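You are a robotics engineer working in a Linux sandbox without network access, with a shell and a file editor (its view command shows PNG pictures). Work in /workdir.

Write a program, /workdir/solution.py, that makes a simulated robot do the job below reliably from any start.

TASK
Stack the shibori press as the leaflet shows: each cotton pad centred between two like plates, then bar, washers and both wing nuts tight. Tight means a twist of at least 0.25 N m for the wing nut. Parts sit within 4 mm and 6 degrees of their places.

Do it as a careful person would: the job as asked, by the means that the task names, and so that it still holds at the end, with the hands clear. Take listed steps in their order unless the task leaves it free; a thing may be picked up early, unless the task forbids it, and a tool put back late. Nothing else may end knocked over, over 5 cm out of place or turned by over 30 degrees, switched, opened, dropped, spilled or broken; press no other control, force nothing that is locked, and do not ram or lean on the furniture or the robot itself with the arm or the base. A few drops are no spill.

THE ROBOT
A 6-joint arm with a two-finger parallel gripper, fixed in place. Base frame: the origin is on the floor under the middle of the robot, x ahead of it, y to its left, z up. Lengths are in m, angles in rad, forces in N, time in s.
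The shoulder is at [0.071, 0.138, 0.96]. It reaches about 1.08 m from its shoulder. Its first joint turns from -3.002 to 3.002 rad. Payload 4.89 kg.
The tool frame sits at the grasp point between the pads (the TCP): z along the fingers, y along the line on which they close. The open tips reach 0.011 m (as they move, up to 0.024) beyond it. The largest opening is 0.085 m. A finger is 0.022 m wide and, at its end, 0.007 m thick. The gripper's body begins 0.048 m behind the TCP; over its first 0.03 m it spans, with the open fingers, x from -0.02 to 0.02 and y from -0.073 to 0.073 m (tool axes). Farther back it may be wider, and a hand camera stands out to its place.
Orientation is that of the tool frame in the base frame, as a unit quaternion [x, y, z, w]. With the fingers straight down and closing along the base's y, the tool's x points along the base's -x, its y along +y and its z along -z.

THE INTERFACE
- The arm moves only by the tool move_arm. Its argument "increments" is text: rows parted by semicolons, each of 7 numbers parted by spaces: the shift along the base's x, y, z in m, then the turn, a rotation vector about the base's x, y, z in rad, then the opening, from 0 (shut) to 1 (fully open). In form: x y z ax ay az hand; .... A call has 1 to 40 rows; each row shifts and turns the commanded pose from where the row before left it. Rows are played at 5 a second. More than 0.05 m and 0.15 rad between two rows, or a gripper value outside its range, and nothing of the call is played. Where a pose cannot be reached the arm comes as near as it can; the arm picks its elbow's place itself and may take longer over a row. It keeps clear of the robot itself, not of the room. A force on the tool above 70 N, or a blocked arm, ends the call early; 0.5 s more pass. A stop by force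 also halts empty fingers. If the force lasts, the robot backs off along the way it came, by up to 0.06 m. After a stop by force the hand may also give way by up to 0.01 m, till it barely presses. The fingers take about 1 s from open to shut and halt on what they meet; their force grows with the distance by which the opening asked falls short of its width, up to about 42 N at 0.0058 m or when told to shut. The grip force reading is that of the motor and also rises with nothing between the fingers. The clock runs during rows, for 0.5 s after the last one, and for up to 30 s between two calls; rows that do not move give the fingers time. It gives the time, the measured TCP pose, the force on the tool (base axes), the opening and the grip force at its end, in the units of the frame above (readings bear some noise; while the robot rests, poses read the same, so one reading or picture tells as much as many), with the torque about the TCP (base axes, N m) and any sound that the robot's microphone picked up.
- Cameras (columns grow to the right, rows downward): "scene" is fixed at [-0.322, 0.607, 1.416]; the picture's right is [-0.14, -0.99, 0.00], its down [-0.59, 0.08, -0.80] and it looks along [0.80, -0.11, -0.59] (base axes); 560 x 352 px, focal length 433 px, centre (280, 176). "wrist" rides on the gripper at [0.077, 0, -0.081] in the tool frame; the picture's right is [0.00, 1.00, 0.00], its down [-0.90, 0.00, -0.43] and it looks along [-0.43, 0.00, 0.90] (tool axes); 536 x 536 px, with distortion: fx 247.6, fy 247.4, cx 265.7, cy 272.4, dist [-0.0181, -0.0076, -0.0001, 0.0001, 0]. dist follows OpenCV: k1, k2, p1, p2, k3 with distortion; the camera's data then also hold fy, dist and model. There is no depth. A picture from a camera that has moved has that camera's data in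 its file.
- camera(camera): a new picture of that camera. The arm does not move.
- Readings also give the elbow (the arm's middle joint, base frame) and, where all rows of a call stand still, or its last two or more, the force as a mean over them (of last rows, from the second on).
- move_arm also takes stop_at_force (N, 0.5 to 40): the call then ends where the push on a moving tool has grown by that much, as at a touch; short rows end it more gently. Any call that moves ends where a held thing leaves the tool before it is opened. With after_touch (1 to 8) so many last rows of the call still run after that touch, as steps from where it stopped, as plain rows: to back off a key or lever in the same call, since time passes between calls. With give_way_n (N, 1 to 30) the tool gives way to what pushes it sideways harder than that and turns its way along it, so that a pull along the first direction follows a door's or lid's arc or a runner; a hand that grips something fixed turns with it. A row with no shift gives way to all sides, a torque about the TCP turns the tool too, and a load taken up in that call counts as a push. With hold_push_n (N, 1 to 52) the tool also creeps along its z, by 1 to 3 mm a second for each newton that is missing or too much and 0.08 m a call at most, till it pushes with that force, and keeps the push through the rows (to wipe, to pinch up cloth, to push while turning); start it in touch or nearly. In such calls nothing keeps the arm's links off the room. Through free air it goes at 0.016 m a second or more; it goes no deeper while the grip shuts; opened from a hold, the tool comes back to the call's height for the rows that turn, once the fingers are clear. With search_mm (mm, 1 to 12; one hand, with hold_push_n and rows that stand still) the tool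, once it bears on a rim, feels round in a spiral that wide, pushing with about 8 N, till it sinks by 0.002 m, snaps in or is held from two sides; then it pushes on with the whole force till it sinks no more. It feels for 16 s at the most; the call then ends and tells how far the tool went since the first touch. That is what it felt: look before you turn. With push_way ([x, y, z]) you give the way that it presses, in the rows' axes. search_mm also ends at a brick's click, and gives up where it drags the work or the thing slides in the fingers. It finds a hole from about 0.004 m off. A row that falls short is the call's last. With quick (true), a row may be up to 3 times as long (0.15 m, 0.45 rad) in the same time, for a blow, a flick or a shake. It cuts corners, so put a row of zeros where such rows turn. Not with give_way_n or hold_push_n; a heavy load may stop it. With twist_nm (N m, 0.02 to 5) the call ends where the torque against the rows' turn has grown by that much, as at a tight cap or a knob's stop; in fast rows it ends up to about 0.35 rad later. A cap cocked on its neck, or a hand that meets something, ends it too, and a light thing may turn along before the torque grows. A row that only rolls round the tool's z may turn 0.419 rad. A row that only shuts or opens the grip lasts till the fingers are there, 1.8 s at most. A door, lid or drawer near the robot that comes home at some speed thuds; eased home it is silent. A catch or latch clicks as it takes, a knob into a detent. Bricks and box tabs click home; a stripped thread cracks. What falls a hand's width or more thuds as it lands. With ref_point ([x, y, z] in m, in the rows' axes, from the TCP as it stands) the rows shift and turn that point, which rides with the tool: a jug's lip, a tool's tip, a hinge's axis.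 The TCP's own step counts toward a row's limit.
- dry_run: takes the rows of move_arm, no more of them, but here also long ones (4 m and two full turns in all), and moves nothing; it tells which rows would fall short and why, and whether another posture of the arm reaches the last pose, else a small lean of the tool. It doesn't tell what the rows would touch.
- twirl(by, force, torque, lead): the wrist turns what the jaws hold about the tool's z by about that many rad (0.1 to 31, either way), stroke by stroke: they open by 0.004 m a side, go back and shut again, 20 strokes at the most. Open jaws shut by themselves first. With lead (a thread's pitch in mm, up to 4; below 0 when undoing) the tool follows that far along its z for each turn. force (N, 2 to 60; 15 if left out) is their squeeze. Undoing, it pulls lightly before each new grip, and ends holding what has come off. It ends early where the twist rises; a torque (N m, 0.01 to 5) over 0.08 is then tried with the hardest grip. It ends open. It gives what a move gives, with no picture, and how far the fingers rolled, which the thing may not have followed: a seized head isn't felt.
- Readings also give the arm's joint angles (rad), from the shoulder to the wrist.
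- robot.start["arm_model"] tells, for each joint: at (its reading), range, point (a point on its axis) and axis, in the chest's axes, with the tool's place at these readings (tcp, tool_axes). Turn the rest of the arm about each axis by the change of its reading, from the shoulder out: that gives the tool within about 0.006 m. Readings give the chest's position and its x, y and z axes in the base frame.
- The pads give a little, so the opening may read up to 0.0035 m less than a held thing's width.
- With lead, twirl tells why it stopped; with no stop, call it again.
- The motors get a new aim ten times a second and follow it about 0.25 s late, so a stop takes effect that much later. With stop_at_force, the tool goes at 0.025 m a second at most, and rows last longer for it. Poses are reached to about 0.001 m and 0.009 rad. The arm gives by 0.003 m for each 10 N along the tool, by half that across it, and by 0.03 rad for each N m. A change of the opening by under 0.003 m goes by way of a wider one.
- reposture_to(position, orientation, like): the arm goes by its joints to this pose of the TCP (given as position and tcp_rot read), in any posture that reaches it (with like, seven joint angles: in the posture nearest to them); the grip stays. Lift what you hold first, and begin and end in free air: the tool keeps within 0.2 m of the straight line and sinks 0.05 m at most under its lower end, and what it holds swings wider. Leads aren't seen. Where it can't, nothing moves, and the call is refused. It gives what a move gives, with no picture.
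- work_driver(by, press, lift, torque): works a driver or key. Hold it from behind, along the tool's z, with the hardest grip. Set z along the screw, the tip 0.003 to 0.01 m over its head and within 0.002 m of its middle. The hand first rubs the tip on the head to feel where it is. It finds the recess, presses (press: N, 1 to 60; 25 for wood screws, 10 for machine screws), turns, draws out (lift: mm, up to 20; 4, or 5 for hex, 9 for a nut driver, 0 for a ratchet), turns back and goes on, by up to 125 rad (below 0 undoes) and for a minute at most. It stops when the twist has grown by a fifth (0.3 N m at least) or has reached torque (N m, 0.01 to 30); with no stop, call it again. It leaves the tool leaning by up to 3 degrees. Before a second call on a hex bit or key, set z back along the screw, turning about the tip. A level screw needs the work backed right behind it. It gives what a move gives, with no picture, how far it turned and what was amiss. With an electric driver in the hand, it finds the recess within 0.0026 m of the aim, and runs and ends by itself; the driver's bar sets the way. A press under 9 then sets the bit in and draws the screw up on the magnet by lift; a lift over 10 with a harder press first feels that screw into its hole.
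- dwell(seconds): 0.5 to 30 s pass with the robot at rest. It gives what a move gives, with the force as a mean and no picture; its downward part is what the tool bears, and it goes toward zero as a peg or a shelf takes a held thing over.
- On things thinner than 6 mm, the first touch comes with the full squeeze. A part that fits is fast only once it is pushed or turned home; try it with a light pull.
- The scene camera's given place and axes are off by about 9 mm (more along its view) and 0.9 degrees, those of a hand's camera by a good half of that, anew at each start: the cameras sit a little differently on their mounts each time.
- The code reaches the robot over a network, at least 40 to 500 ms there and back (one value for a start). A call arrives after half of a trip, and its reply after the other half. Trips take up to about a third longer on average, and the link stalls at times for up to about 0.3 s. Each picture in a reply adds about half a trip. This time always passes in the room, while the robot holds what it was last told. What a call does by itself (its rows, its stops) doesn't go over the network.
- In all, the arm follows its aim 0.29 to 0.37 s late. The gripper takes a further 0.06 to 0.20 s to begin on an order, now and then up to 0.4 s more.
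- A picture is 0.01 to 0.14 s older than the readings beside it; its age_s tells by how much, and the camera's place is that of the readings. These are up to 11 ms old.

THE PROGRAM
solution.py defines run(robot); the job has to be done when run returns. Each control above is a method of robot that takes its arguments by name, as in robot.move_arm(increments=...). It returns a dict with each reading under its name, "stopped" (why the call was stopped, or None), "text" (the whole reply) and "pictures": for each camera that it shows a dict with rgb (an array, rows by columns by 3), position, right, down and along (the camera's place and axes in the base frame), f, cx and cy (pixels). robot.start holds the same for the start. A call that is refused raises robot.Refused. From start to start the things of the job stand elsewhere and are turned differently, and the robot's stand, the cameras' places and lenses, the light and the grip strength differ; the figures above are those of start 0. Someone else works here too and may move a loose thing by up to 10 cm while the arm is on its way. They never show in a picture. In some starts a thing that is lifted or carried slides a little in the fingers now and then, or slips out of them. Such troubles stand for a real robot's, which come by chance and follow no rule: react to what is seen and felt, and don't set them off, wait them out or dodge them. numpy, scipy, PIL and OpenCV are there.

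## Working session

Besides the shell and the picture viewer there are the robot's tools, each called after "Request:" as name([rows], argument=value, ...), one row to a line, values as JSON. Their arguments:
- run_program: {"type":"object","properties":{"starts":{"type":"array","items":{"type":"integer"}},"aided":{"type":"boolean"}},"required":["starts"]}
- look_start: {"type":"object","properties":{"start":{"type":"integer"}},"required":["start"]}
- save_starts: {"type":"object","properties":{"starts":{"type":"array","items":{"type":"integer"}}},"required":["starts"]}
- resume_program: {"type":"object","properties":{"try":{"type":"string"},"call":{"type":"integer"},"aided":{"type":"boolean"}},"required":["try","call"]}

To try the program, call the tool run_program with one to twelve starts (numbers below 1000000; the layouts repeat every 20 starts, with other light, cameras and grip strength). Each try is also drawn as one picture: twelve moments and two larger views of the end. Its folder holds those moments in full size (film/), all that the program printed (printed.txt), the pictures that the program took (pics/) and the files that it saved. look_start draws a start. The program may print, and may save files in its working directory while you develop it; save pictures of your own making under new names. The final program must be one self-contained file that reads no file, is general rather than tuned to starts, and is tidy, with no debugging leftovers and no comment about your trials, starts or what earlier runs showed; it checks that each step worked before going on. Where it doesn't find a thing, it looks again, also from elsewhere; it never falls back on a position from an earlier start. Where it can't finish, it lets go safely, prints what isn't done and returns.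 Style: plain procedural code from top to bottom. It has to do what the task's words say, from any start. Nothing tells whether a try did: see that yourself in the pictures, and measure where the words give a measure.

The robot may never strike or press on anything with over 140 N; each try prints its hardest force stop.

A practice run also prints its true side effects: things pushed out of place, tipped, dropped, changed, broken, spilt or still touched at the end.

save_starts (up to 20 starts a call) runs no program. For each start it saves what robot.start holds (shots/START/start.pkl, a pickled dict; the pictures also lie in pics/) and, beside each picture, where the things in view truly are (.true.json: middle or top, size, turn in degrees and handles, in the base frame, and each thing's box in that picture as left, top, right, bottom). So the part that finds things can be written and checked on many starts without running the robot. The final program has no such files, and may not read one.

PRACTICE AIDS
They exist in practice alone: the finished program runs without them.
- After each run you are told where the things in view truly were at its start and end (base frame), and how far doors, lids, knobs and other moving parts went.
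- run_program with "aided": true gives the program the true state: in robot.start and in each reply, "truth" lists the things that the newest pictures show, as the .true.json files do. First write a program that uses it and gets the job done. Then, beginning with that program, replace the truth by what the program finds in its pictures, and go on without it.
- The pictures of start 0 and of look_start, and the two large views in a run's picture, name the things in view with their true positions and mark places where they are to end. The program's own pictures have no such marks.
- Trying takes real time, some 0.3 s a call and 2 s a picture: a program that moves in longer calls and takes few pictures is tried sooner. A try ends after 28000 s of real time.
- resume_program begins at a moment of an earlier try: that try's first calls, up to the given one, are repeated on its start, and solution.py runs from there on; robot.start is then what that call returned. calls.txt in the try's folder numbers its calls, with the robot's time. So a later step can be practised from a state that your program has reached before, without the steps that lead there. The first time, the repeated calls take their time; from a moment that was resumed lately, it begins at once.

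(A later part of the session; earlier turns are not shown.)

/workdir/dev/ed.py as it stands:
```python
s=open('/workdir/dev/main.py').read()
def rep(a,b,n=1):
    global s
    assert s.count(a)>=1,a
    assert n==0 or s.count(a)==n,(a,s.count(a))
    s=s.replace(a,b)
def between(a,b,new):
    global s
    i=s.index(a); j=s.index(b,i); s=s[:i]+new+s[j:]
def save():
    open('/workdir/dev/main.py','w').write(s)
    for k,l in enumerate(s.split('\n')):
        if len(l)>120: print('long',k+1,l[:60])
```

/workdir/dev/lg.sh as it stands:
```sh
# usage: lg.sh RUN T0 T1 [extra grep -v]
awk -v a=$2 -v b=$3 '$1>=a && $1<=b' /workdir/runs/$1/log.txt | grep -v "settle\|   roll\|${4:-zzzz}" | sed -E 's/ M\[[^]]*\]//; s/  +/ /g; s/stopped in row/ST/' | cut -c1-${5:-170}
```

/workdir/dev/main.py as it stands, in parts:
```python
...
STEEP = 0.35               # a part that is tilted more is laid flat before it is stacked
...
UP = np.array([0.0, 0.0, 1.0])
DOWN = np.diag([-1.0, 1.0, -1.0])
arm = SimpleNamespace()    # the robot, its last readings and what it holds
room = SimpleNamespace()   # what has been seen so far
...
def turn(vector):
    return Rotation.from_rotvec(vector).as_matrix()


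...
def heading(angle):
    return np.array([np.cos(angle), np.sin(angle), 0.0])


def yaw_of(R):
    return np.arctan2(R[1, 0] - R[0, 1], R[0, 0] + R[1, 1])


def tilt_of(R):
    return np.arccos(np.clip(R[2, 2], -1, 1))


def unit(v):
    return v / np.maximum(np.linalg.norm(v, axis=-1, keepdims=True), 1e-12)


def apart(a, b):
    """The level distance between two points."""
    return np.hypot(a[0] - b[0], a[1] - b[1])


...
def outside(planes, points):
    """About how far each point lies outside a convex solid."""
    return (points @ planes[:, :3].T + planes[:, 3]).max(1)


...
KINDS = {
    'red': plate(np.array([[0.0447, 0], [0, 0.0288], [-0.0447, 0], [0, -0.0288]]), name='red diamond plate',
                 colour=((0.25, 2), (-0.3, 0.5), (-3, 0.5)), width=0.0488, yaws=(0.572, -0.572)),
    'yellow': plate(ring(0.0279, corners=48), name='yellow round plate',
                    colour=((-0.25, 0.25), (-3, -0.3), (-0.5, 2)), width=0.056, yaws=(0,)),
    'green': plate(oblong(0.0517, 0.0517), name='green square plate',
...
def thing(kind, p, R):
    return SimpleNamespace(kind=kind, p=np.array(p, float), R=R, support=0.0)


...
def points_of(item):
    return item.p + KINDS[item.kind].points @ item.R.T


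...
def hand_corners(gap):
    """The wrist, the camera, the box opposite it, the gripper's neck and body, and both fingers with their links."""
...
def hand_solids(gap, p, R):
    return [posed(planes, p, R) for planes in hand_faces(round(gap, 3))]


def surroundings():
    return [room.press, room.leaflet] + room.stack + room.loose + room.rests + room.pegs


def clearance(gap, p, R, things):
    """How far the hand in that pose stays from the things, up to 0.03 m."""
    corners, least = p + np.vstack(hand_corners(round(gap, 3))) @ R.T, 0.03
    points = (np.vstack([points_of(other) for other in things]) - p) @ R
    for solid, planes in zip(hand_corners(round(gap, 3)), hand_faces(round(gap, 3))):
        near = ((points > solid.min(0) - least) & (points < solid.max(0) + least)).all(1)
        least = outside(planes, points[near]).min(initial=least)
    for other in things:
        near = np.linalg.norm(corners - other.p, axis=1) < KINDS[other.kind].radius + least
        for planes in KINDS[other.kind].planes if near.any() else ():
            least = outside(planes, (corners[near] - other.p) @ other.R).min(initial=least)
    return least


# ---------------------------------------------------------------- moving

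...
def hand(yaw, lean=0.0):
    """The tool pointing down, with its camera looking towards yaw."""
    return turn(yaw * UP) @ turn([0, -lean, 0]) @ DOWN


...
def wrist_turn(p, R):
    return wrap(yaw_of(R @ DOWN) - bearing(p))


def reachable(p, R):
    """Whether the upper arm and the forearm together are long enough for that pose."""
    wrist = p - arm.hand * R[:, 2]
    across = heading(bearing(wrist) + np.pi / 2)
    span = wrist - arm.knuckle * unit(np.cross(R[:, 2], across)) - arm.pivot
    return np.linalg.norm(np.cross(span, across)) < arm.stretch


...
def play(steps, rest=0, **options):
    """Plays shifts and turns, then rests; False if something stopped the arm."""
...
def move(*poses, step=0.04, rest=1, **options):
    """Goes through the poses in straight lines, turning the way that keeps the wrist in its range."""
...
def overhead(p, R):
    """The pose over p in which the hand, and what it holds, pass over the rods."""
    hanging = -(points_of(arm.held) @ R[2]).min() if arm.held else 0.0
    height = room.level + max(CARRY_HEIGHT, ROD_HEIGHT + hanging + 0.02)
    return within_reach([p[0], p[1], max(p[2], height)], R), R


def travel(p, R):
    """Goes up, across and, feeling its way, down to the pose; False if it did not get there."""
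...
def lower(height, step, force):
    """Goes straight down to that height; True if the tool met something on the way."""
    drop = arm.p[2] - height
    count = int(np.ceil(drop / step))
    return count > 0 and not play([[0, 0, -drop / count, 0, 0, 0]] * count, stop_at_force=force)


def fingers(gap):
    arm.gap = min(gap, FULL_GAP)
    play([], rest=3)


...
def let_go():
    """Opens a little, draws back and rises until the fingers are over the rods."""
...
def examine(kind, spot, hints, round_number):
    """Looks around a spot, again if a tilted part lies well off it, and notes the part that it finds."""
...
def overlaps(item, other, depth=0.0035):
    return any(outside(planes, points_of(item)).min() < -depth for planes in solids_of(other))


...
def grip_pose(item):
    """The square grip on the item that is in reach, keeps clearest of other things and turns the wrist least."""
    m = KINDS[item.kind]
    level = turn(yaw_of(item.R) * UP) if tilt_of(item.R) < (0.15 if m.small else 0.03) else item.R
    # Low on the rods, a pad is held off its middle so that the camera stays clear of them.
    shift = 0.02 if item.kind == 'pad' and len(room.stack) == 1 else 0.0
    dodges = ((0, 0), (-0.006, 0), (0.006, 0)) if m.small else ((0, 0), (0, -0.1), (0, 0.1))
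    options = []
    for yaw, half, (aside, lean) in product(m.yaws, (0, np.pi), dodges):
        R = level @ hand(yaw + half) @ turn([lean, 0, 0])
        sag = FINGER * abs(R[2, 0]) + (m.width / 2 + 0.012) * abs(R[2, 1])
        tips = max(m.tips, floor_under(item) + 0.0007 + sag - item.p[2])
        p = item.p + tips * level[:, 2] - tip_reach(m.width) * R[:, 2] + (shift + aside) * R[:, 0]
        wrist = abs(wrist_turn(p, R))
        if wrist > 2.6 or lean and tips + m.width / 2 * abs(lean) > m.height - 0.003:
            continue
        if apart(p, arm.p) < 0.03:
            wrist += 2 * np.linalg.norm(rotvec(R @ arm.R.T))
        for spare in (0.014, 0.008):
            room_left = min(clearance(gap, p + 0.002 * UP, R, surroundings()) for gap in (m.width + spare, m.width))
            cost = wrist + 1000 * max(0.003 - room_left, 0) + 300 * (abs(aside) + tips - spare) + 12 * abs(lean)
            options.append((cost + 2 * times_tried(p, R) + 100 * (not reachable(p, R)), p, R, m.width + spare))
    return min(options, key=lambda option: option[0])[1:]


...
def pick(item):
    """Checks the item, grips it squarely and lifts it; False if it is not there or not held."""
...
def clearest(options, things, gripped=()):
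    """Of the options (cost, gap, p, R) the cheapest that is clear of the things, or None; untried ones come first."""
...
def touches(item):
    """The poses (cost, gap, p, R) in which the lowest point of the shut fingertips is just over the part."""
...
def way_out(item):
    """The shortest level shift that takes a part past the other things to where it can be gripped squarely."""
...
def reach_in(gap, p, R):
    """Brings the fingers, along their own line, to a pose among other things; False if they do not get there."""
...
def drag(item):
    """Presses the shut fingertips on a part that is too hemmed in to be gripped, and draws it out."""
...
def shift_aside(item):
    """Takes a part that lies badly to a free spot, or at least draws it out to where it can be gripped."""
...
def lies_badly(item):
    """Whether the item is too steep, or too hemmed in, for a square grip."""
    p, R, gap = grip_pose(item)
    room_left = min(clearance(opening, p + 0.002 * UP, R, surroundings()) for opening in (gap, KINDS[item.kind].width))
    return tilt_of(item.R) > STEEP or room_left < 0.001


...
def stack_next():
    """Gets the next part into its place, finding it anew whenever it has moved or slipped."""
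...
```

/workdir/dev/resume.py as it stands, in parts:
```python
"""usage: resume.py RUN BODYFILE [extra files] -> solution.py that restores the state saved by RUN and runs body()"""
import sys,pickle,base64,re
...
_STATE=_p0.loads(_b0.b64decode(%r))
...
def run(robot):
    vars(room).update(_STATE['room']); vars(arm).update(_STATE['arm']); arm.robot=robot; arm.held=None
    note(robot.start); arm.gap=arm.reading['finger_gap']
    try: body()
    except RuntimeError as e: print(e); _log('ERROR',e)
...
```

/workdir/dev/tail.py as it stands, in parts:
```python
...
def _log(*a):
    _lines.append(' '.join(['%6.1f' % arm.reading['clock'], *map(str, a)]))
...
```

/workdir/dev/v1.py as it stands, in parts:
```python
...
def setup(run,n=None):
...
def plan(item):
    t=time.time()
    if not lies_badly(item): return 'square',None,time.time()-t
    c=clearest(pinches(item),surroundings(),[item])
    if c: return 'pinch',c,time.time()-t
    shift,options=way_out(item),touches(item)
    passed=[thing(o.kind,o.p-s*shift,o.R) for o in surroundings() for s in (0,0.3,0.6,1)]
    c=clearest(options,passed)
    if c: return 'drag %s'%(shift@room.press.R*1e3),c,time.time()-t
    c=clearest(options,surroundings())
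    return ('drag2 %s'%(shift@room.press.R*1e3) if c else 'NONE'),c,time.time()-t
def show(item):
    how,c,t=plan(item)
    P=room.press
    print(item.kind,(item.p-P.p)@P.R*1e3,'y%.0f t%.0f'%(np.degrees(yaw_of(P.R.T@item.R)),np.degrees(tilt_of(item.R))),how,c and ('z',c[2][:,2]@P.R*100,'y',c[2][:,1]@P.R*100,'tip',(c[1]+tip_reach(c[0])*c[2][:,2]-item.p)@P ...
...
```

```bash
cd /workdir/dev; cat > e14.py <<'EOF'
from ed import *
between("def clearance(","# ---------------------------------------------------------------- moving",'''def clearance(gap, p, R, things):
    """How far the hand in that pose stays from the things, up to 0.03 m."""
    things = [other for other in things if apart(other.p, p) < KINDS[other.kind].radius + 0.25]
    corners = p + np.vstack(hand_corners(round(gap, 3))) @ R.T
    points = np.vstack([np.zeros((0, 3))] + [points_of(other) for other in things])
    return np.concatenate([outside(planes, points) for planes in hand_solids(gap, p, R)]
                          + [outside(planes, (corners - other.p) @ other.R)
                             for other in things for planes in KINDS[other.kind].planes]).min(initial=0.03)


''')
rep("return (points @ planes[:, :3].T + planes[:, 3]).max(1)","return (planes[:, :3] @ points.T + planes[:, 3:]).max(0)")
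save()
EOF
python3 e14.py; python3 -m cProfile -s tottime v1.py | head -20 | cut -c1-200
```

```text
washer [ 11.6 -67.2  -0. ] y4 t0 drag [-19.8 -19.8   0. ] ('z', array([ -0. ,  29.6, -95.5]), 'y', array([ 0. , 95.5, 29.6]), 'tip', array([-0.2, -1.7,  8.1]), 'room 5.3') 5.2s
washer [ 12.5 -43.4  22. ] y29 t0 drag [ -0. -48.   0.] ('z', array([   0.,   -0., -100.]), 'y', array([-100.,   -0.,   -0.]), 'tip', array([ 0.2, -8.4,  6. ]), 'room 3.0') 11.4s
nut [-64.9  32.3  22. ] y93 t0 drag [-0. 78. -0.] ('z', array([ 56.5,  -0. , -82.5]), 'y', array([-82.5,  -0. , -56.5]), 'tip', array([ 3.6, 13.1, 27. ]), 'room 6.5') 9.0s
         6033986 function calls (6008266 primitive calls) in 29.959 seconds

   Ordered by: internal time

   ncalls  tottime  percall  cumtime  percall filename:lineno(function)
   350524    8.763    0.000   11.903    0.000 main.py:111(outside)
     6750    3.175    0.000   21.238    0.003 main.py:243(clearance)
   393260    3.047    0.000    3.047    0.000 {method 'reduce' of 'numpy.ufunc' objects}
    18801    2.488    0.000    2.488    0.000 {method 'astype' of 'numpy.ndarray' objects}
   170749    2.402    0.000    2.402    0.000 main.py:206(points_of)
    69022    1.204    0.000    1.634    0.000 _index_tricks_impl.py:344(__getitem__)
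        3    0.578    0.193    0.578    0.193 {built-in method _pickle.load}
    63535    0.564    0.000    2.113    0.000 main.py:106(posed)
    53016    0.523    0.000    0.523    0.000 main.py:55(turn)
   197536    0.488    0.000    0.488    0.000 main.py:83(apart)
    13530    0.421    0.000    0.710    0.000 shape_base.py:220(vstack)
     8950    0.331    0.000    1.004    0.000 numeric.py:1556(cross)
```

```bash
cd /workdir/dev; cat > e15.py <<'EOF'
from ed import *
rep("""    things = [other for other in things if apart(other.p, p) < KINDS[other.kind].radius + 0.25]
    corners = p + np.vstack(hand_corners(round(gap, 3))) @ R.T
    points = np.vstack([np.zeros((0, 3))] + [points_of(other) for other in things])
""","""    corners = p + np.vstack(hand_corners(round(gap, 3))) @ R.T
    points = np.vstack([points_of(other) for other in things])
""")
save()
EOF
python3 e15.py; cat > v2.py <<'EOF'
from v1 import *
import sys,glob
seed=int(sys.argv[1]); rng=np.random.default_rng(seed)
runs=sorted(r.split('/')[-2] for r in glob.glob('/workdir/runs/029_*/log.pkl'))[seed%2::2]
for run in runs:
  for kind,n in (('washer',11),('nut',13)):
    setup(run,n); P=room.press; count=0
    while count<7:
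        x,y=rng.uniform(-0.135,0.135),rng.uniform(-0.09,0.09)
        on=abs(x)<0.098 and abs(y)<0.053
        roll=0 if kind=='washer' else rng.choice([0,2.11,2.11,1.6,np.pi])
        R=turn(rng.uniform(-np.pi,np.pi)*UP)@turn([roll,0,0])
        if kind=='washer': R=turn(room.yaw*UP)
        it=thing(kind,[0,0,0],R); pts=points_of(it)
        it.p=P.p+P.R@[x,y,0.022*on]-np.r_[pts.mean(0)[:2],pts[:,2].min()-(0.0004 if kind=='washer' else 0)]
        if any(overlaps(it,o,0.0003) for o in surroundings()): continue
        if kind=='washer' and not lies_badly(it): continue
        count+=1; print(run[4:],end=' '); show(it)
EOF
(OMP_NUM_THREADS=1 python3 v2.py 0 > v2_0.txt 2>&1 &) ; OMP_NUM_THREADS=1 timeout 560 python3 v2.py 1 > v2_1.txt 2>&1; cat v2_0.txt v2_1.txt | grep -o 'square\|pinch\|drag2\|drag \|NONE' | sort | uniq -c; grep 'NONE\|drag2' v2_?.txt | cut -c1-200
```

```text
      7 NONE
     78 drag 
      2 drag2
     78 pinch
      3 square
v2_0.txt:start51 washer [ 25.5 -29.2  22. ] y88 t0 NONE None 39.8s
v2_0.txt:start58 washer [-31.9 -31.4  22. ] y-0 t0 NONE None 33.5s
v2_0.txt:start66 washer [42.4 33.7 22. ] y-0 t0 drag2 [-0. 58. -0.] ('z', array([ -0. , -56.5, -82.5]), 'y', array([ -0. ,  82.5, -56.5]), 'tip', array([-0.8,  2.6, 10. ]), 'room 0.7') 31.6s
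v2_0.txt:start66 washer [-33.1  37.5  22. ] y-0 t0 drag2 [-0. 58. -0.] ('z', array([ -0. , -56.5, -82.5]), 'y', array([ -0. ,  82.5, -56.5]), 'tip', array([-0.8,  2.6, 10. ]), 'room 4.3') 30.4s
v2_1.txt:start54 washer [-21.4  29.7  22. ] y88 t0 NONE None 35.9s
v2_1.txt:start54 washer [-37.9  25.5  22. ] y88 t0 NONE None 32.4s
v2_1.txt:start65 washer [-50.6 -25.   22. ] y15 t0 NONE None 29.7s
v2_1.txt:start65 washer [-37.   68.9   0. ] y15 t0 NONE None 28.8s
v2_1.txt:start69 washer [ 36.6 -25.9  22. ] y7 t0 NONE None 27.0s
```

```bash
cd /workdir/dev; cat > v3.py <<'EOF'
from v1 import *
from collections import Counter
setup('029_start65',11); P=room.press
it=thing('washer',P.p+P.R@[-0.037,0.0689,0],turn(room.yaw*UP))
print((room.centre-P.p)@P.R*1e3,np.degrees(yaw_of(P.R)-room.yaw), apart(it.p,arm.pivot))
C=Counter()
for c,g,p,R in touches(it):
    if abs(wrist_turn(p,R))>=2.6-0.3*tilt_of(R@DOWN): C['wrist']+=1; continue
    cs=[(clearance(g,p,R,[o]),o.kind) for o in surroundings()]
    bad=tuple(sorted({k for v,k in cs if v<0}))
    C[bad+(reachable(p,R),)]+=1
for k,v in C.most_common(): 
    if len(k)<4: print(k,v)
EOF
python3 v3.py; grep -c . v2_?.txt; grep 'drag ' v2_?.txt | sed 's/array//g' | cut -c10-190 | shuf -n 14 --random-source=main.py
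```

```text
[ 35.6 -87.1  -0. ] -15.44894889839969 0.7739324531358897
('base', 'leaflet', np.True_) 141
('leaflet', np.True_) 109
('base', 'leaflet', np.False_) 90
('leaflet', np.False_) 61
('base', np.True_) 15
('leaflet', 'pad', np.True_) 13
('bar', 'base', np.True_) 11
('bar', 'green', np.True_) 10
('green', 'pad', np.True_) 8
('base', 'pad', np.True_) 4
('bar', np.True_) 3
('pad', np.True_) 1
('bar', 'leaflet', np.True_) 1
v2_0.txt:84
v2_1.txt:84
start58 washer [-7.5 74.3 -0. ] y-0 t0 drag [-0. 18. -0.] ('z', ([ -0. , -29.6, -95.5]), 'y', ([ -0. ,  95.5, -29.6]), 'tip', ([ 0. , -6.7,  8.1]), 'room 4.0') 2.5s
start61 washer [ 26.9 -43.1  22. ] y57 t0 drag [ -0. -48.   0.] ('z', ([   0.,   -0., -100.]), 'y', ([-100.,   -0.,   -0.]), 'tip', ([-0.8, -8.4,  6. ]), 'room 2.7') 11.5s
start62 washer [129.7  13.4   0. ] y-34 t0 drag [ 26.9 -26.9   0. ] ('z', ([-20.9,  20.9, -95.5]), 'y', ([-67.6,  67.6,  29.6]), 'tip', ([-4.7,  4.7,  8.1]), 'room 3.4') 4.6s
start54 washer [ 92.1 -19.8  22. ] y88 t0 drag [58.  0.  0.] ('z', ([-39.9,  39.9, -82.5]), 'y', ([-70.7, -70.7,  -0. ]), 'tip', ([-0.1,  0.9, 12.2]), 'room 4.0') 14.0s
start62 washer [-112.6  -26.5    0. ] y-34 t0 drag [-38.   0.   0.] ('z', ([ -0. ,  29.6, -95.5]), 'y', ([-100.,    0.,    0.]), 'tip', ([-5.4,  4.1,  9.3]), 'room 5.6') 6.6s
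start61 washer [-19.   33.3  22. ] y57 t0 drag [ 0. 58. -0.] ('z', ([  0. , -56.5, -82.5]), 'y', ([ -0. , -82.5,  56.5]), 'tip', ([ 0.8,  2.6, 10. ]), 'room 0.3') 28.3s
start61 washer [125.1  45.6   0. ] y57 t0 drag [18.  0.  0.] ('z', ([-29.6,  -0. , -95.5]), 'y', ([-95.5,   0. ,  29.6]), 'tip', ([-6.7,  0. ,  8.1]), 'room 6.8') 1.1s
start52 washer [-80.1 -42.8  22. ] y-3 t0 drag [-33.9 -33.9   0. ] ('z', ([ 29.6,  -0. , -95.5]), 'y', ([-95.5,  -0. , -29.6]), 'tip', ([6.7, 0. , 8.1]), 'room 3.4') 12.4s
start52 washer [121.1 -33.9   0. ] y-3 t0 drag [28. -0. -0.] ('z', ([ -0. ,  29.6, -95.5]), 'y', ([-100.,    0.,    0.]), 'tip', ([ 0. , 10.5,  9.3]), 'room 8.1') 4.0s
start65 nut [58.  31.6 42. ] y-118 t180 drag [88.  0.  0.] ('z', ([  0. , -56.5, -82.5]), 'y', ([ -0. , -82.5,  56.5]), 'tip', ([-9.2,  3.9,  7. ]), 'room 2.6') 23.4s
start62 washer [120.2 -60.7  -0. ] y-34 t0 drag [18. -0. -0.] ('z', ([ -0. ,  29.6, -95.5]), 'y', ([-100.,    0.,    0.]), 'tip', ([ 0. , 10.5,  9.3]), 'room 8.8') 1.2s
start53 washer [-132.3  -24.3    0. ] y-0 t0 drag [-19.8  19.8  -0. ] ('z', ([ 20.9,  20.9, -95.5]), 'y', ([-70.7,  70.7,  -0. ]), 'tip', ([7.4, 7.4, 9.3]), 'room 4.2') 3.9s
start62 washer [23.3 82.5  0. ] y-34 t0 drag [-18.   0.   0.] ('z', ([-20.9, -20.9, -95.5]), 'y', ([-70.7,  70.7,  -0. ]), 'tip', ([-7.4, -7.4,  9.3]), 'room 5.1') 2.1s
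start66 washer [ 69.2 -68.9   0. ] y-0 t0 drag [-12.7 -12.7   0. ] ('z', ([ -0. ,  29.6, -95.5]), 'y', ([ 0. , 95.5, 29.6]), 'tip', ([6.5, 1.4, 8.1]), 'room 4.1') 5.6s
```

```bash
cd /workdir/dev; cat > e16.py <<'EOF'
from ed import *
between("def way_out(","def reach_in(",'''def ways_out(item):
    """Level shifts, the shortest first, that take a part past the other things to where it can be gripped squarely."""
    yaw, depth = (yaw_of(room.press.R), 0.002) if KINDS[item.kind].small else (yaw_of(item.R), 0.0035)
    ended = set()
    for length, angle in product(np.arange(0.01, 0.19, 0.01), yaw + np.arange(8) * np.pi / 4):
        if angle not in ended:
            p = item.p + length * heading(angle)
            if any(overlaps(thing(item.kind, p, item.R), other, depth) for other in surroundings()):
                ended.add(angle)
            elif not lies_badly(thing(item.kind, np.r_[p[:2], room.level], turn(yaw_of(item.R) * UP))):
                ended.add(angle)
                yield (length + 0.008) * heading(angle)
    for length in (0.04, 0.012):
        yield length * unit((item.p - room.press.p) * [1, 1, 0])


''')
between("def drag(","def shift_aside(",'''def drag(item):
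    """Presses the shut fingertips on a part that is too hemmed in to be gripped, and draws it out."""
    options = [option for option in touches(item) if clearance(*option[1:], surroundings()) > 0]
    for shift in ways_out(item):
        passed = [thing(other.kind, other.p - s * shift, other.R) for other in surroundings() for s in (0, 0.3, 0.6, 1)]
        choice = clearest(options, passed)
        if choice:
            break
    if not choice:
        travel(*overhead(item.p, arm.R))
    elif reach_in(*choice) and lower(arm.p[2] - 0.025, 0.002, 4):
        count = int(np.ceil(np.linalg.norm(shift) / 0.012))
        for step in [np.zeros(3)] + [shift / count] * count:
            pushed = play([np.r_[step / 3, 0, 0, 0]] * 3, hold_push_n=6, push_way=[0, 0, -1])
            if not pushed or np.hypot(*arm.reading['contact_force'][:2]) > 11:
                break
        move((arm.p + 0.004 * UP, arm.R), step=0.002)


''')
save()
EOF
python3 e16.py; sed -i "/_hook('way_out'/d" tail.py; python3 - <<'EOF'
s=open('/workdir/dev/v1.py').read()
i=s.index("    shift,options=way_out"); j=s.index("def show")
s=s[:i]+'''    options=[o for o in touches(item) if clearance(*o[1:],surroundings())>0]
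    for k,shift in enumerate(ways_out(item)):
        passed=[thing(o.kind,o.p-s*shift,o.R) for o in surroundings() for s in (0,0.3,0.6,1)]
        c=clearest(options,passed)
        if c: return 'drag #%d %s'%(k,shift@room.press.R*1e3),c,time.time()-t
    return 'NONE',c,time.time()-t
'''+s[j:]+'''
  for run,x,y,z in (('029_start66',42.4,33.7,22),('029_start66',-33.1,37.5,22),('029_start51',25.5,-29.2,22)):
    setup(run,11); P=room.press; show(thing('washer',P.p+P.R@np.array([x,y,z])/1e3,turn(room.yaw*UP)))
'''
open('/workdir/dev/v1.py','w').write(s)
EOF
python3 v1.py; grep -n "" ../runs/025_start54/calls.txt | sed -n '535,545p' | cut -c1-150; ls ../runs | grep '^02[4-8]'
```

```text
washer [ 11.6 -67.2  -0. ] y4 t0 drag #0 [-19.8 -19.8   0. ] ('z', array([ -0. ,  29.6, -95.5]), 'y', array([ 0. , 95.5, 29.6]), 'tip', array([-0.2, -1.7,  8.1]), 'room 5.3') 7.1s
washer [ 12.5 -43.4  22. ] y29 t0 drag #0 [ -0. -48.   0.] ('z', array([   0.,   -0., -100.]), 'y', array([-100.,   -0.,   -0.]), 'tip', array([ 0.2, -8.4,  6. ]), 'room 3.0') 11.5s
nut [-64.9  32.3  22. ] y93 t0 drag #0 [-0. 78. -0.] ('z', array([ 56.5,  -0. , -82.5]), 'y', array([-82.5,  -0. , -56.5]), 'tip', array([ 3.6, 13.1, 27. ]), 'room 6.5') 8.7s
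washer [42.4 33.7 22. ] y-0 t0 drag #3 [128.  -0.  -0.] ('z', array([ -0. , -56.5, -82.5]), 'y', array([ -0. ,  82.5, -56.5]), 'tip', array([-0.8,  2.6, 10. ]), 'room 0.6') 15.3s
washer [-33.1  37.5  22. ] y-0 t0 drag #3 [-108.    0.    0.] ('z', array([ -0. , -56.5, -82.5]), 'y', array([ -0. ,  82.5, -56.5]), 'tip', array([-0.8,  2.6, 10. ]), 'room 4.2') 15.9s
washer [ 25.5 -29.2  22. ] y88 t0 NONE None 12.0s
535:535 1419.9 s camera
536:536 1423.3 s move_arm
537:537 1423.5 s camera
538:538 1427.0 s move_arm
539:539 1427.1 s camera
540:540 1430.6 s move_arm
541:541 1430.7 s camera
542:542 1459.3 s move_arm
543:543 1466.5 s move_arm
544:544 1468.9 s move_arm
545:545 1470.4 s move_arm
024_start40
024_start41
024_start42
024_start43
024_start44
024_start45
024_start46
024_start47
024_start48
024_start49
024_start50
024_start55
025_start51
025_start52
025_start53
025_start54
025_start56
025_start57
025_start58
025_start59
025_start60
025_start67
025_start68
025_start70
026_start54
027_start54
028_start58
```

```bash
cd /workdir/dev; python3 - <<'EOF'
s=open('resume.py').read()
s=s.replace("arm.robot=robot; arm.held=None","arm.robot=robot; arm.held=None; arm.tried=[]; room.pegs=[thing('peg',[a,b,room.level],np.eye(3)) for k,a,b,c,y in _STATE['stock'] if k=='washer']")
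open('resume.py','w').write(s)
EOF
cat > b5.py <<'EOF'
def _put(kind,x,y,yaws=(0,1,2,3)):
    P=room.press; best=None
    for z in np.arange(0.004,0.2,0.004):
        for k,lean in product(yaws,(0,0.15,-0.15)):
            R=hand(yaw_of(P.R)+k*np.pi/2,lean)
            p=P.p+P.R@[x,y,z+0.022*(abs(x)<0.11 and abs(y)<0.066)]-R@arm.held.p
            if best is None and abs(wrist_turn(p,R))<2.4 and reachable(p,R) and all(clearance(arm.reading['finger_gap']+0.012,p+u*UP,R,surroundings())>0.003 for u in (0,0.02,0.04,0.06,0.1)): best=p,R
        if best: break
    travel(*best); _log('PUT',x,y,z); fingers(arm.reading['finger_gap']+0.012); arm.held=None
    move((np.r_[arm.p[:2],room.level+0.21],arm.R),step=0.01)
    examine(kind,P.p+P.R@[x,y,0],[],0)
    if room.loose and room.loose[0].kind==kind: _log('LIES',P.R.T@(room.loose[0].p-P.p)*1e3)
def body():
    room.loose=[x for x in room.loose if tilt_of(x.R)<STEEP]
    examine('nut',np.array([0.363,0.555,0.76]),[],0)
    _log('STATE',len(room.stack),*map(_t,room.loose))
    for x,y in ((0.01,-0.069),(0.012,-0.044),(0.114,0.0),(-0.03,0.069),(0.075,0.035),(-0.075,-0.03)):
        item=room.stack.pop()
        if not pick(item): break
        _put('washer',x,y)
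        stack_next()
EOF
python3 resume.py 025_start54 b5.py; cd ..; python3 -c "import solution"
```

```text
(no output)
```

Request:
resume_program(try="025_start54", call=541)

```text
start 54: the program ran to its end; ended at 1481 s after 22 calls; force stops 0; side effects: press base is still touched; press washer is still touched; picture: runs/030_start54/film.png
truly, at the start (base frame, m): press base middle [0.522, 0.362, 0.824], turned 47.0 degrees; red diamond plate middle [0.288, 0.479, 0.762], turned -45.0 degrees; pleated cotton pad middle [0.625, -0.015, 0.756], turned -135.0 degrees; red diamond plate middle [0.525, 0.094, 0.762], turned -45.0 degrees; yellow round plate middle [0.362, 0.553, 0.762], turned -45.0 degrees; pleated cotton pad middle [0.709, 0.068, 0.756], turned -135.0 degrees; yellow round plate middle [0.674, 0.242, 0.762], turned -45.0 degrees; green square plate middle [0.214, 0.405, 0.762], turned -45.0 degrees; pleated cotton pad middle [0.792, 0.152, 0.756], turned -135.0 degrees; green square plate middle [0.599, 0.168, 0.762], turned -45.0 degrees; clamp bar middle [0.366, 0.267, 0.756], turned -22.0 degrees; steel washer middle [0.108, 0.504, 0.759], turned 135.0 degrees; steel washer middle [0.157, 0.553, 0.759], turned 135.0 degrees; wing nut middle [0.21, 0.606, 0.759], turned 135.0 degrees; wing nut middle [0.276, 0.668, 0.759], turned -132.0 degrees; tie-dyed t-shirt middle [0.198, 0.83, 0.772], its own corners (two of the hem, then the upper outer ends) [[0.139, 0.883, 0.741], [0.196, 0.838, 0.741], [0.163, 0.726, 0.741], [0.214, 0.924, 0.741]], the middle of its top edge [0.241, 0.755, 0.745], 21% lying open
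truly, at the end (base frame, m): press base middle [0.522, 0.362, 0.824], turned 47.0 degrees; red diamond plate middle [0.521, 0.362, 0.775], turned -134.0 degrees; pleated cotton pad middle [0.523, 0.363, 0.847], turned -134.0 degrees; red diamond plate middle [0.521, 0.362, 0.797], turned 47.0 degrees; yellow round plate middle [0.523, 0.363, 0.827], turned -133.0 degrees; pleated cotton pad middle [0.521, 0.363, 0.816], turned -134.0 degrees; yellow round plate middle [0.522, 0.363, 0.805], turned 47.0 degrees; green square plate middle [0.522, 0.362, 0.858], turned -134.0 degrees; pleated cotton pad middle [0.521, 0.361, 0.786], turned -133.0 degrees; green square plate middle [0.523, 0.362, 0.835], turned 46.0 degrees; clamp bar middle [0.522, 0.361, 0.869], turned 47.0 degrees; steel washer middle [0.474, 0.31, 0.872], turned 52.0 degrees; steel washer middle [0.57, 0.412, 0.883], turned 22.0 degrees; wing nut middle [0.21, 0.606, 0.759], turned 135.0 degrees; wing nut middle [0.37, 0.561, 0.756], turned -46.0 degrees; press board middle [0.449, 0.329, 0.751], turned -45.0 degrees
[]
end 1481.0 ['1481.0 PICK FAILED washe']
```

```bash
cd /workdir; cat runs/030_start54/log.txt | cut -c1-220; sh dev/lg.sh 025_start54 1050 1432 'pic\|settle' 200 | tail -40
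```

```text
1433.8    pic 0
1437.4    pic 1
1441.0    pic 2
1444.6    pic 3
1444.6   lumps nut [(405, array([368. , 559.5, 758.6]))]
1444.6    conf nut(363.0 554.7 761.3 y133.1 t122.4 s0.58) True
1444.6   EXAMINE nut [363. 555. 760.] 0 nut(363.0 554.7 761.3 y133.1 t122.4 s0.58) []
1444.6 STATE 12 nut(363.0 554.7 761.3 y133.1 t122.4 s0.58) nut(210.4 606.4 748.8 y-44.8 t0.0 s0.62)
1461.3    pic 4
1461.3    conf washer(474.3 311.4 874.8 y-128.5 t0.0 s0.47) True
1464.0    settle [-0.3 -0.1 -0.2] [ 0.  -0.2  0.1] p[474.6 311.5 905.7] F[ 0.1 -0.1 -0.1] M[0.01, -0.01, 0.0] gap37.9 
1465.6    settle [-0.1 -0.1 -0.1] [ 0.  -0.2  0.1] p[474.4 311.5 898.1] F[-0.2 -0.5  0.8] M[0.01, -0.03, 0.0] gap37.9 
1467.5    lower True p[474.3 311.6 896. ] F[-0.3 -0.1  2. ] M[0.03, 0.03, 0.0] gap37.9 stopped in row 6: the force on the tool changed by as much a
1481.0 PICK FAILED washer(473.8 311.0 874.8 y-133.3 t0.0 s0.73) p[474.3 311.  898.5] F[-0.3 -4.2  4.2] M[-0.01, 0.04, 0.01] gap7.9  none
1118.6 EXAMINE washer [277.9 468.8 953.3] 95 washer(288.2 477.9 748.8 y-43.4 t0.0 s0.64) []
1145.1 conf washer(288.7 478.2 748.8 y-43.4 t0.0 s0.78) True
1151.4 lower True p[289.2 478. 771.7] F[ 0. -1. 0.2] gap37.9 ST 4: the force on the tool changed by as much a
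1160.6 held [ 1. 0. 24.] rot[ 0.4 -9.5 2. ] s0.57
1167.2 lower False p[573.4 416.9 915.9] F[-0.1 -0.3 -0.5] gap22.1 
1167.2 entered p[573.4 416.9 915.9] F[-0.1 -0.3 -0.5] gap22.1 
1169.4 lower False p[573.4 416.8 896.2] F[-0.5 -0.7 1.8] gap22.1 
1169.4 place 10 p[573.4 416.8 896.2] F[-0.5 -0.7 1.8] gap22.1 z-goal -2.0
1176.7 conf washer(569.5 412.6 874.8 y-48.3 t0.0 s0.68) True
1176.7 inspect 10 washer(569.5 412.6 874.8 y-48.3 t0.0 s0.68) (array([ 0.5, 0.1, -0. ]), True)
1189.8 conf washer(107.9 503.8 757.8 y-49.8 t0.0 s0.37) False
1189.8 conf washer(107.9 503.9 757.8 y-49.5 t0.0 s0.36) False
1197.4 conf washer(107.6 503.9 757.8 y-50.2 t0.0 s0.70) True
1223.3 DROPPED 11 f0.79 [396.6 352.5 954.8]
1223.3 PLACE FAILED 11 p[396.6 352.5 954.8] F[-0.8 0. 0.2] gap0.1 z-goal 56.5
1238.5 conf washer(380.2 361.7 748.8 y-42.7 t0.0 s0.70) True
1238.5 EXAMINE washer [396.6 352.5 954.8] 105 washer(380.2 361.7 748.8 y-42.7 t0.0 s0.70) []
1264.7 conf washer(380.4 361.9 748.8 y-40.1 t0.0 s0.79) True
1271.4 lower True p[380.5 361.8 771.6] F[ 0.8 -0.2 0.1] gap38.3 ST 5: the force on the tool changed by as much a
1279.7 held [-0.3 0.3 24.2] rot[ 0.2 -0.1 0. ] s0.69
1288.8 lower False p[474.7 310.7 916.6] F[0.2 1.1 0.2] gap23.6 
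1288.8 entered p[474.7 310.7 916.6] F[0.2 1.1 0.2] gap23.6 
1291.0 lower False p[473.9 310.9 897.6] F[ 0.1 -0.4 0.1] gap23.6 
1291.0 place 11 p[473.9 310.9 897.6] F[ 0.1 -0.4 0.1] gap23.6 z-goal -1.4
1298.2 conf washer(473.8 311.0 874.8 y-133.3 t0.0 s0.73) True
1298.2 inspect 11 washer(473.8 311.0 874.8 y-133.3 t0.0 s0.73) (array([ 0.1, -0.2, -0. ]), True)
1310.0 conf nut(275.4 667.6 748.8 y48.8 t0.0 s0.69) True
1325.0 DROPPED 12 f0.71 [484.6 486. 953. ]
1325.0 PLACE FAILED 12 p[484.6 486. 953. ] F[ 0.1 -0.3 0.6] gap0.0 z-goal 42.4
1344.4 lumps nut [(355, array([507.7, 469.6, 756.8]))]
1344.4 conf nut(502.9 475.3 761.3 y36.0 t121.8 s0.66) True
1344.4 EXAMINE nut [484.6 485.9 954.2] 113 nut(502.9 475.3 761.3 y36.0 t121.8 s0.66) []
1344.4 clearest 279 (54, array([505.8, 471.4, 772.5]), array([ 0., 0., -100.]))
1411.0 lower True p[354.6 545.2 773.9] F[-0.7 0.2 0.1] gap38.4 ST 15: the force on the tool changed by as much 
1412.8 set_aside None p[354.6 545.2 773.9] F[-0.5 -1.2 -0.3] gap63.4 
1412.8 shift_aside None p[354.6 545.2 773.9] F[-0.5 -1.2 -0.3] gap63.4 
1430.6 lumps nut [(418, array([368.4, 558.9, 758.6]))]
1430.6 conf nut(363.1 554.6 761.2 y132.5 t120.9 s0.60) True
1430.6 EXAMINE nut [343. 532.8 953.2] 117 nut(363.1 554.6 761.2 y132.5 t120.9 s0.60) []
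1430.6 clearest 285 (54, array([375. , 565.9, 774.6]), array([-40.7, -39.2, -82.5]))
```

View /workdir/runs/030_start54/film.png

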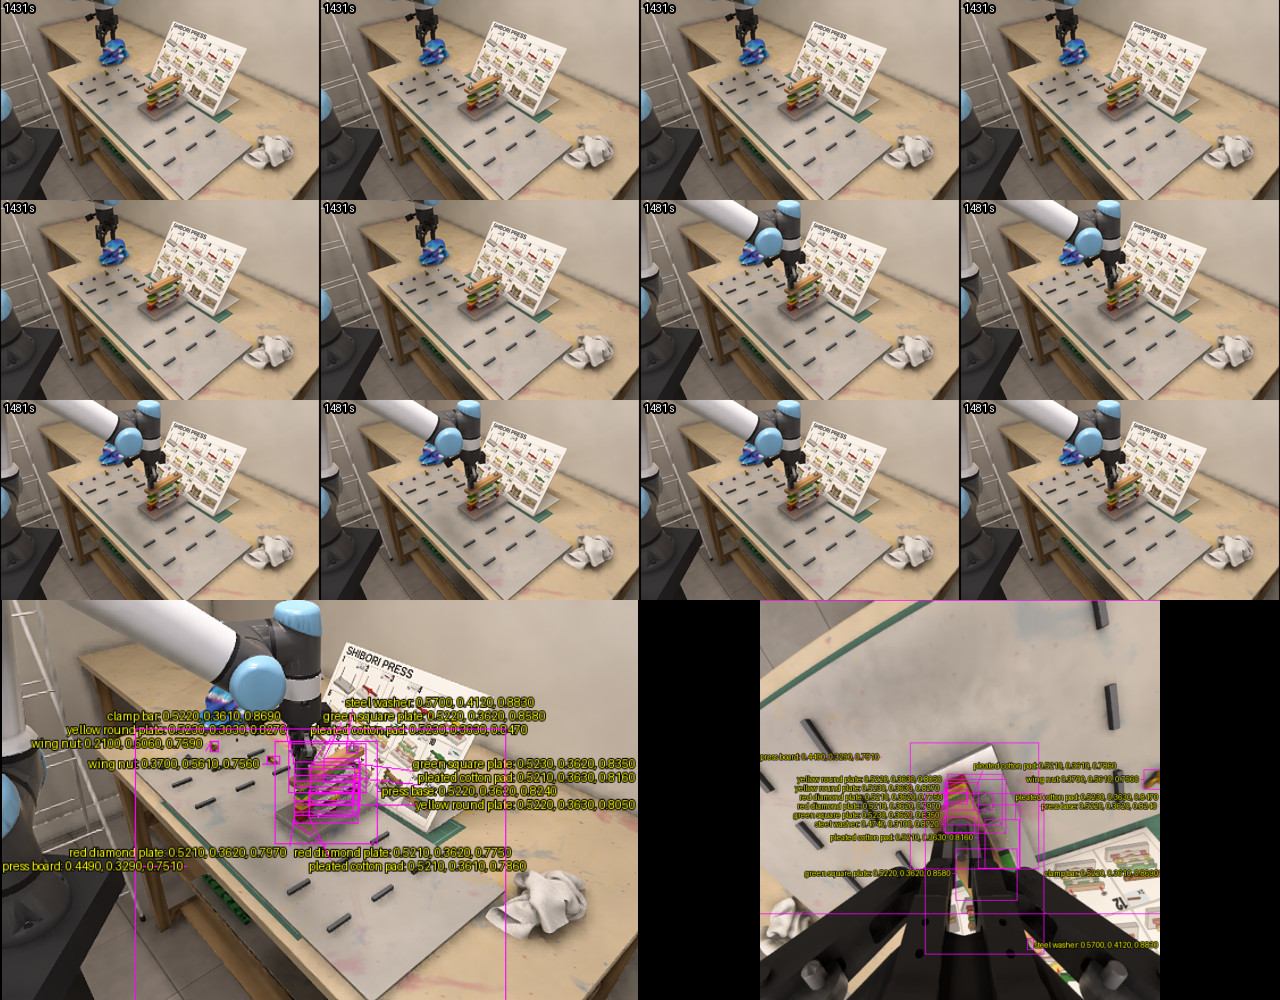

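```bash
cd /workdir; grep -h "EXAMINE \(washer\|nut\)" runs/0{14,17,18,19,20,21,22,23,24,25,29}_*/log.txt 2>/dev/null | sed 's/.*\] [0-9]* //' | awk '{print $1,$3,$5}' | grep -v None | awk '{k=substr($1,1,3); z=int(($2-748)/10)*10; c[k" "z]++} END{for(i in c) print i,c[i]}' | sort -k1,1 -k2,2n; cd dev; cat > v4.py <<'EOF'
from v1 import *
setup('029_start66',11); P=room.press
for x,y,z in ((0,0,126),(30,3,126),(-45,-8,126),(50,0,126),(88,0,126),(70,0,150),(-70,3,150),(85,35,22),(80,-40,22),(38,-22,104)):
    it=thing('washer',P.p+P.R@np.array([x,y,z])/1e3,turn(room.yaw*UP)); show(it)
    p,R,g=grip_pose(it); print('    ',R[:,1]@P.R*100,g,(p-it.p)@P.R*1e3,[clearance(o,p+0.002*UP,R,surroundings())*1e3 for o in (g,0.024)])
for x,y,z,r in ((0,0,126,0),(30,3,126,0),(-40,0,126,0),(0,0,126,2.1),(45,0,126,0)):
  for yaw in (0,1.57):
    it=thing('nut',[0,0,0],P.R@turn(yaw*UP)@turn([r,0,0])); pts=points_of(it); it.p=P.p+P.R@np.array([x,y,z])/1e3-np.r_[pts.mean(0)[:2],pts[:,2].min()]; show(it)
EOF
python3 v4.py | sed 's/array//g'
```

```text
nut 0 54
nut 10 45
nut 20 11
nut 40 1
was 0 76
was 20 6
was 120 1
washer [ -0.   0. 126.] y-0 t0 drag #0 [-0. 98. -0.] ('z', ([  -0.,   -0., -100.]), 'y', ([-100.,    0.,    0.]), 'tip', ([0., 0., 6.]), 'room 5.0') 23.0s
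     [-100.     0.1    0. ] 0.038 [ 0.   0.  23.2] [np.float64(1.6457356188658896), np.float64(0.49999815432526934)]
washer [ 30.   3. 126.] y-0 t0 drag #0 [-0. 88. -0.] ('z', ([  -0.,   -0., -100.]), 'y', ([-100.,    0.,    0.]), 'tip', ([0., 0., 6.]), 'room 5.0') 17.5s
     [-100.     0.1    0. ] 0.038 [ 0.   0.  23.2] [np.float64(1.645735618865966), np.float64(0.49999815432534567)]
washer [-45.  -8. 126.] y-0 t0 drag #0 [  0. -78.   0.] ('z', ([  -0.,   -0., -100.]), 'y', ([-100.,    0.,    0.]), 'tip', ([0., 0., 6.]), 'room 4.4') 15.6s
     [-50.1 -86.6   0. ] 0.038 [ 0.   0.  23.2] [np.float64(1.6457347616641842), np.float64(0.49998408712847997)]
washer [ 50.  -0. 126.] y-0 t0 drag #0 [-0. 88. -0.] ('z', ([  -0.,   -0., -100.]), 'y', ([-100.,    0.,    0.]), 'tip', ([0., 0., 6.]), 'room 3.6') 18.3s
     [-49.9  86.6  -0. ] 0.038 [ 0.   0.  23.2] [np.float64(1.6457356744635931), np.float64(0.4999805227259291)]
washer [ 88.  -0. 126.] y-0 t0 drag #0 [68. -0. -0.] ('z', ([  -0.,   -0., -100.]), 'y', ([-100.,    0.,    0.]), 'tip', ([5.3, 6.5, 6. ]), 'room 5.0') 12.2s
     [-49.9  86.6  -0. ] 0.038 [ 0.   0.  23.2] [np.float64(1.645735674463673), np.float64(0.49998055203681613)]
washer [ 70.   0. 150.] y-0 t0 square None 0.3s
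     [-100.     0.1    0. ] 0.038 [ 0.   0.  23.2] [np.float64(15.27233688905632), np.float64(8.272336944967435)]
washer [-70.   3. 150.] y-0 t0 square None 0.2s
     [-100.     0.1    0. ] 0.038 [ 0.   0.  23.2] [np.float64(15.269583236339104), np.float64(8.269583292250166)]
washer [85. 35. 22.] y-0 t0 drag #0 [48. -0. -0.] ('z', ([ -0. , -56.5, -82.5]), 'y', ([-100.,    0.,    0.]), 'tip', ([ 0. , -9.1, 12.2]), 'room 4.2') 12.0s
     [-86.6  50.1  -0. ] 0.038 [ 3.   5.2 23.2] [np.float64(-2.9831442821517395), np.float64(-2.9831442821517395)]
washer [ 80. -40.  22.] y-0 t0 drag #0 [  0. -48.   0.] ('z', ([ -0. ,  56.5, -82.5]), 'y', ([-100.,    0.,    0.]), 'tip', ([ 0. ,  9.1, 12.2]), 'room 4.9') 12.3s
     [86.6 49.9 -0. ] 0.038 [ 3.  -5.2 23.2] [np.float64(-1.5511533829577207), np.float64(-1.5511533829577207)]
washer [ 38. -22. 104.] y-0 t0 drag #0 [  0. -68.   0.] ('z', ([ -0. , -29.6, -95.5]), 'y', ([-100.,    0.,    0.]), 'tip', ([  0.8, -18.9,   9.3]), 'room 3.3') 9.7s
     [  0.1 100.   -0. ] 0.038 [ 0.   0.  23.2] [np.float64(-1.2457353778518956), np.float64(-0.09999868466622623)]
nut [  0.   0. 126.] y0 t0 square None 0.0s
nut [  0.   0. 126.] y90 t0 square None 0.1s
nut [ 30.   3. 126.] y0 t0 square None 0.0s
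nut [ 30.   3. 126.] y90 t0 square None 0.1s
nut [-40.   0. 126.] y0 t0 pinch ('z', ([  -0.,   -0., -100.]), 'y', ([  0., 100.,  -0.]), 'tip', ([-0. , -0. ,  4.8]), 'room 3.8') 1.2s
nut [-40.   0. 126.] y90 t0 square None 0.1s
nut [  0.    7.  137.9] y-0 t120 pinch ('z', ([ 39.9,  39.9, -82.5]), 'y', ([-70.7,  70.7,  -0. ]), 'tip', ([ 3.3, -1. ,  1.7]), 'room 4.7') 0.5s
nut [ -7.    0.  137.9] y90 t120 pinch ('z', ([-75.2, -31.1, -58.2]), 'y', ([-38.2,  92.4,  -0. ]), 'tip', ([ 0.3, -6.2,  0.7]), 'room 1.7') 0.6s
nut [ 45.   0. 126.] y0 t0 pinch ('z', ([  -0.,   -0., -100.]), 'y', ([  0., 100.,  -0.]), 'tip', ([-0. , -0. ,  4.8]), 'room 3.8') 0.9s
nut [ 45.   0. 126.] y90 t0 square None 0.1s
```

```bash
cd /workdir/dev; python3 - <<'EOF'
from ed import *
rep("clearance(opening, p + 0.002 * UP, R, surroundings())","clearance(opening, p + 0.003 * UP, R, surroundings())")
rep("clearance(gap, p + 0.002 * UP, R, surroundings())","clearance(gap, p + 0.003 * UP, R, surroundings())")
save()
s=open('b5.py').read()
s=s.replace("""        if not pick(item): break
""","""        arm.tried=[]
        for k in range(4):
            if pick(item): break
            let_go()
        else: break
""")
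s=s.replace("for x,y in ((0.01,-0.069),","for x,y in ((0.02,0.0),(0.01,-0.069),")
s=s.replace("for u in (0,0.02,0.04,0.06,0.1))","for u in (0,0.02,0.04,0.06,0.1)) and (abs(y)>0.02 or abs(x)>0.1 or z>0.106)")
open('b5.py','w').write(s)
EOF
python3 resume.py 025_start54 b5.py; cd ..; python3 -c "import solution"
```

```text
(no output)
```

Request:
resume_program(try="025_start54", call=541)

```text
start 54: the program ran to its end; ended at 1615 s after 96 calls; force stops 0; side effects: none; picture: runs/031_start54/film.png
truly, at the start (base frame, m): press base middle [0.522, 0.362, 0.824], turned 47.0 degrees; red diamond plate middle [0.288, 0.479, 0.762], turned -45.0 degrees; pleated cotton pad middle [0.625, -0.015, 0.756], turned -135.0 degrees; red diamond plate middle [0.525, 0.094, 0.762], turned -45.0 degrees; yellow round plate middle [0.362, 0.553, 0.762], turned -45.0 degrees; pleated cotton pad middle [0.709, 0.068, 0.756], turned -135.0 degrees; yellow round plate middle [0.674, 0.242, 0.762], turned -45.0 degrees; green square plate middle [0.214, 0.405, 0.762], turned -45.0 degrees; pleated cotton pad middle [0.792, 0.152, 0.756], turned -135.0 degrees; green square plate middle [0.599, 0.168, 0.762], turned -45.0 degrees; clamp bar middle [0.366, 0.267, 0.756], turned -22.0 degrees; steel washer middle [0.108, 0.504, 0.759], turned 135.0 degrees; steel washer middle [0.157, 0.553, 0.759], turned 135.0 degrees; wing nut middle [0.21, 0.606, 0.759], turned 135.0 degrees; wing nut middle [0.276, 0.668, 0.759], turned -132.0 degrees; tie-dyed t-shirt middle [0.198, 0.83, 0.772], its own corners (two of the hem, then the upper outer ends) [[0.139, 0.883, 0.741], [0.196, 0.838, 0.741], [0.163, 0.726, 0.741], [0.214, 0.924, 0.741]], the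 middle of its top edge [0.241, 0.755, 0.745], 21% lying open
truly, at the end (base frame, m): press base middle [0.522, 0.362, 0.824], turned 47.0 degrees; red diamond plate middle [0.522, 0.362, 0.775], turned -134.0 degrees; pleated cotton pad middle [0.524, 0.364, 0.845], turned -133.0 degrees; red diamond plate middle [0.521, 0.361, 0.797], turned 47.0 degrees; yellow round plate middle [0.523, 0.363, 0.826], turned -133.0 degrees; pleated cotton pad middle [0.522, 0.362, 0.815], turned -133.0 degrees; yellow round plate middle [0.522, 0.363, 0.805], turned 47.0 degrees; green square plate middle [0.523, 0.363, 0.856], turned -134.0 degrees; pleated cotton pad middle [0.521, 0.361, 0.786], turned -133.0 degrees; green square plate middle [0.523, 0.362, 0.834], turned 47.0 degrees; clamp bar middle [0.522, 0.363, 0.867], turned 47.0 degrees; steel washer middle [0.475, 0.311, 0.876], turned 48.0 degrees; steel washer middle [0.571, 0.413, 0.876], turned 26.0 degrees; wing nut middle [0.21, 0.606, 0.759], turned 135.0 degrees; wing nut middle [0.37, 0.561, 0.756], turned -46.0 degrees; press board middle [0.449, 0.329, 0.751], turned -45.0 degrees
[]
end 1614.8 ['1487.1 PICK FAILED washe', '1526.0 PICK FAILED washe', '1573.6 PICK FAILED washe', '1609.6 PICK FAILED washe']
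```

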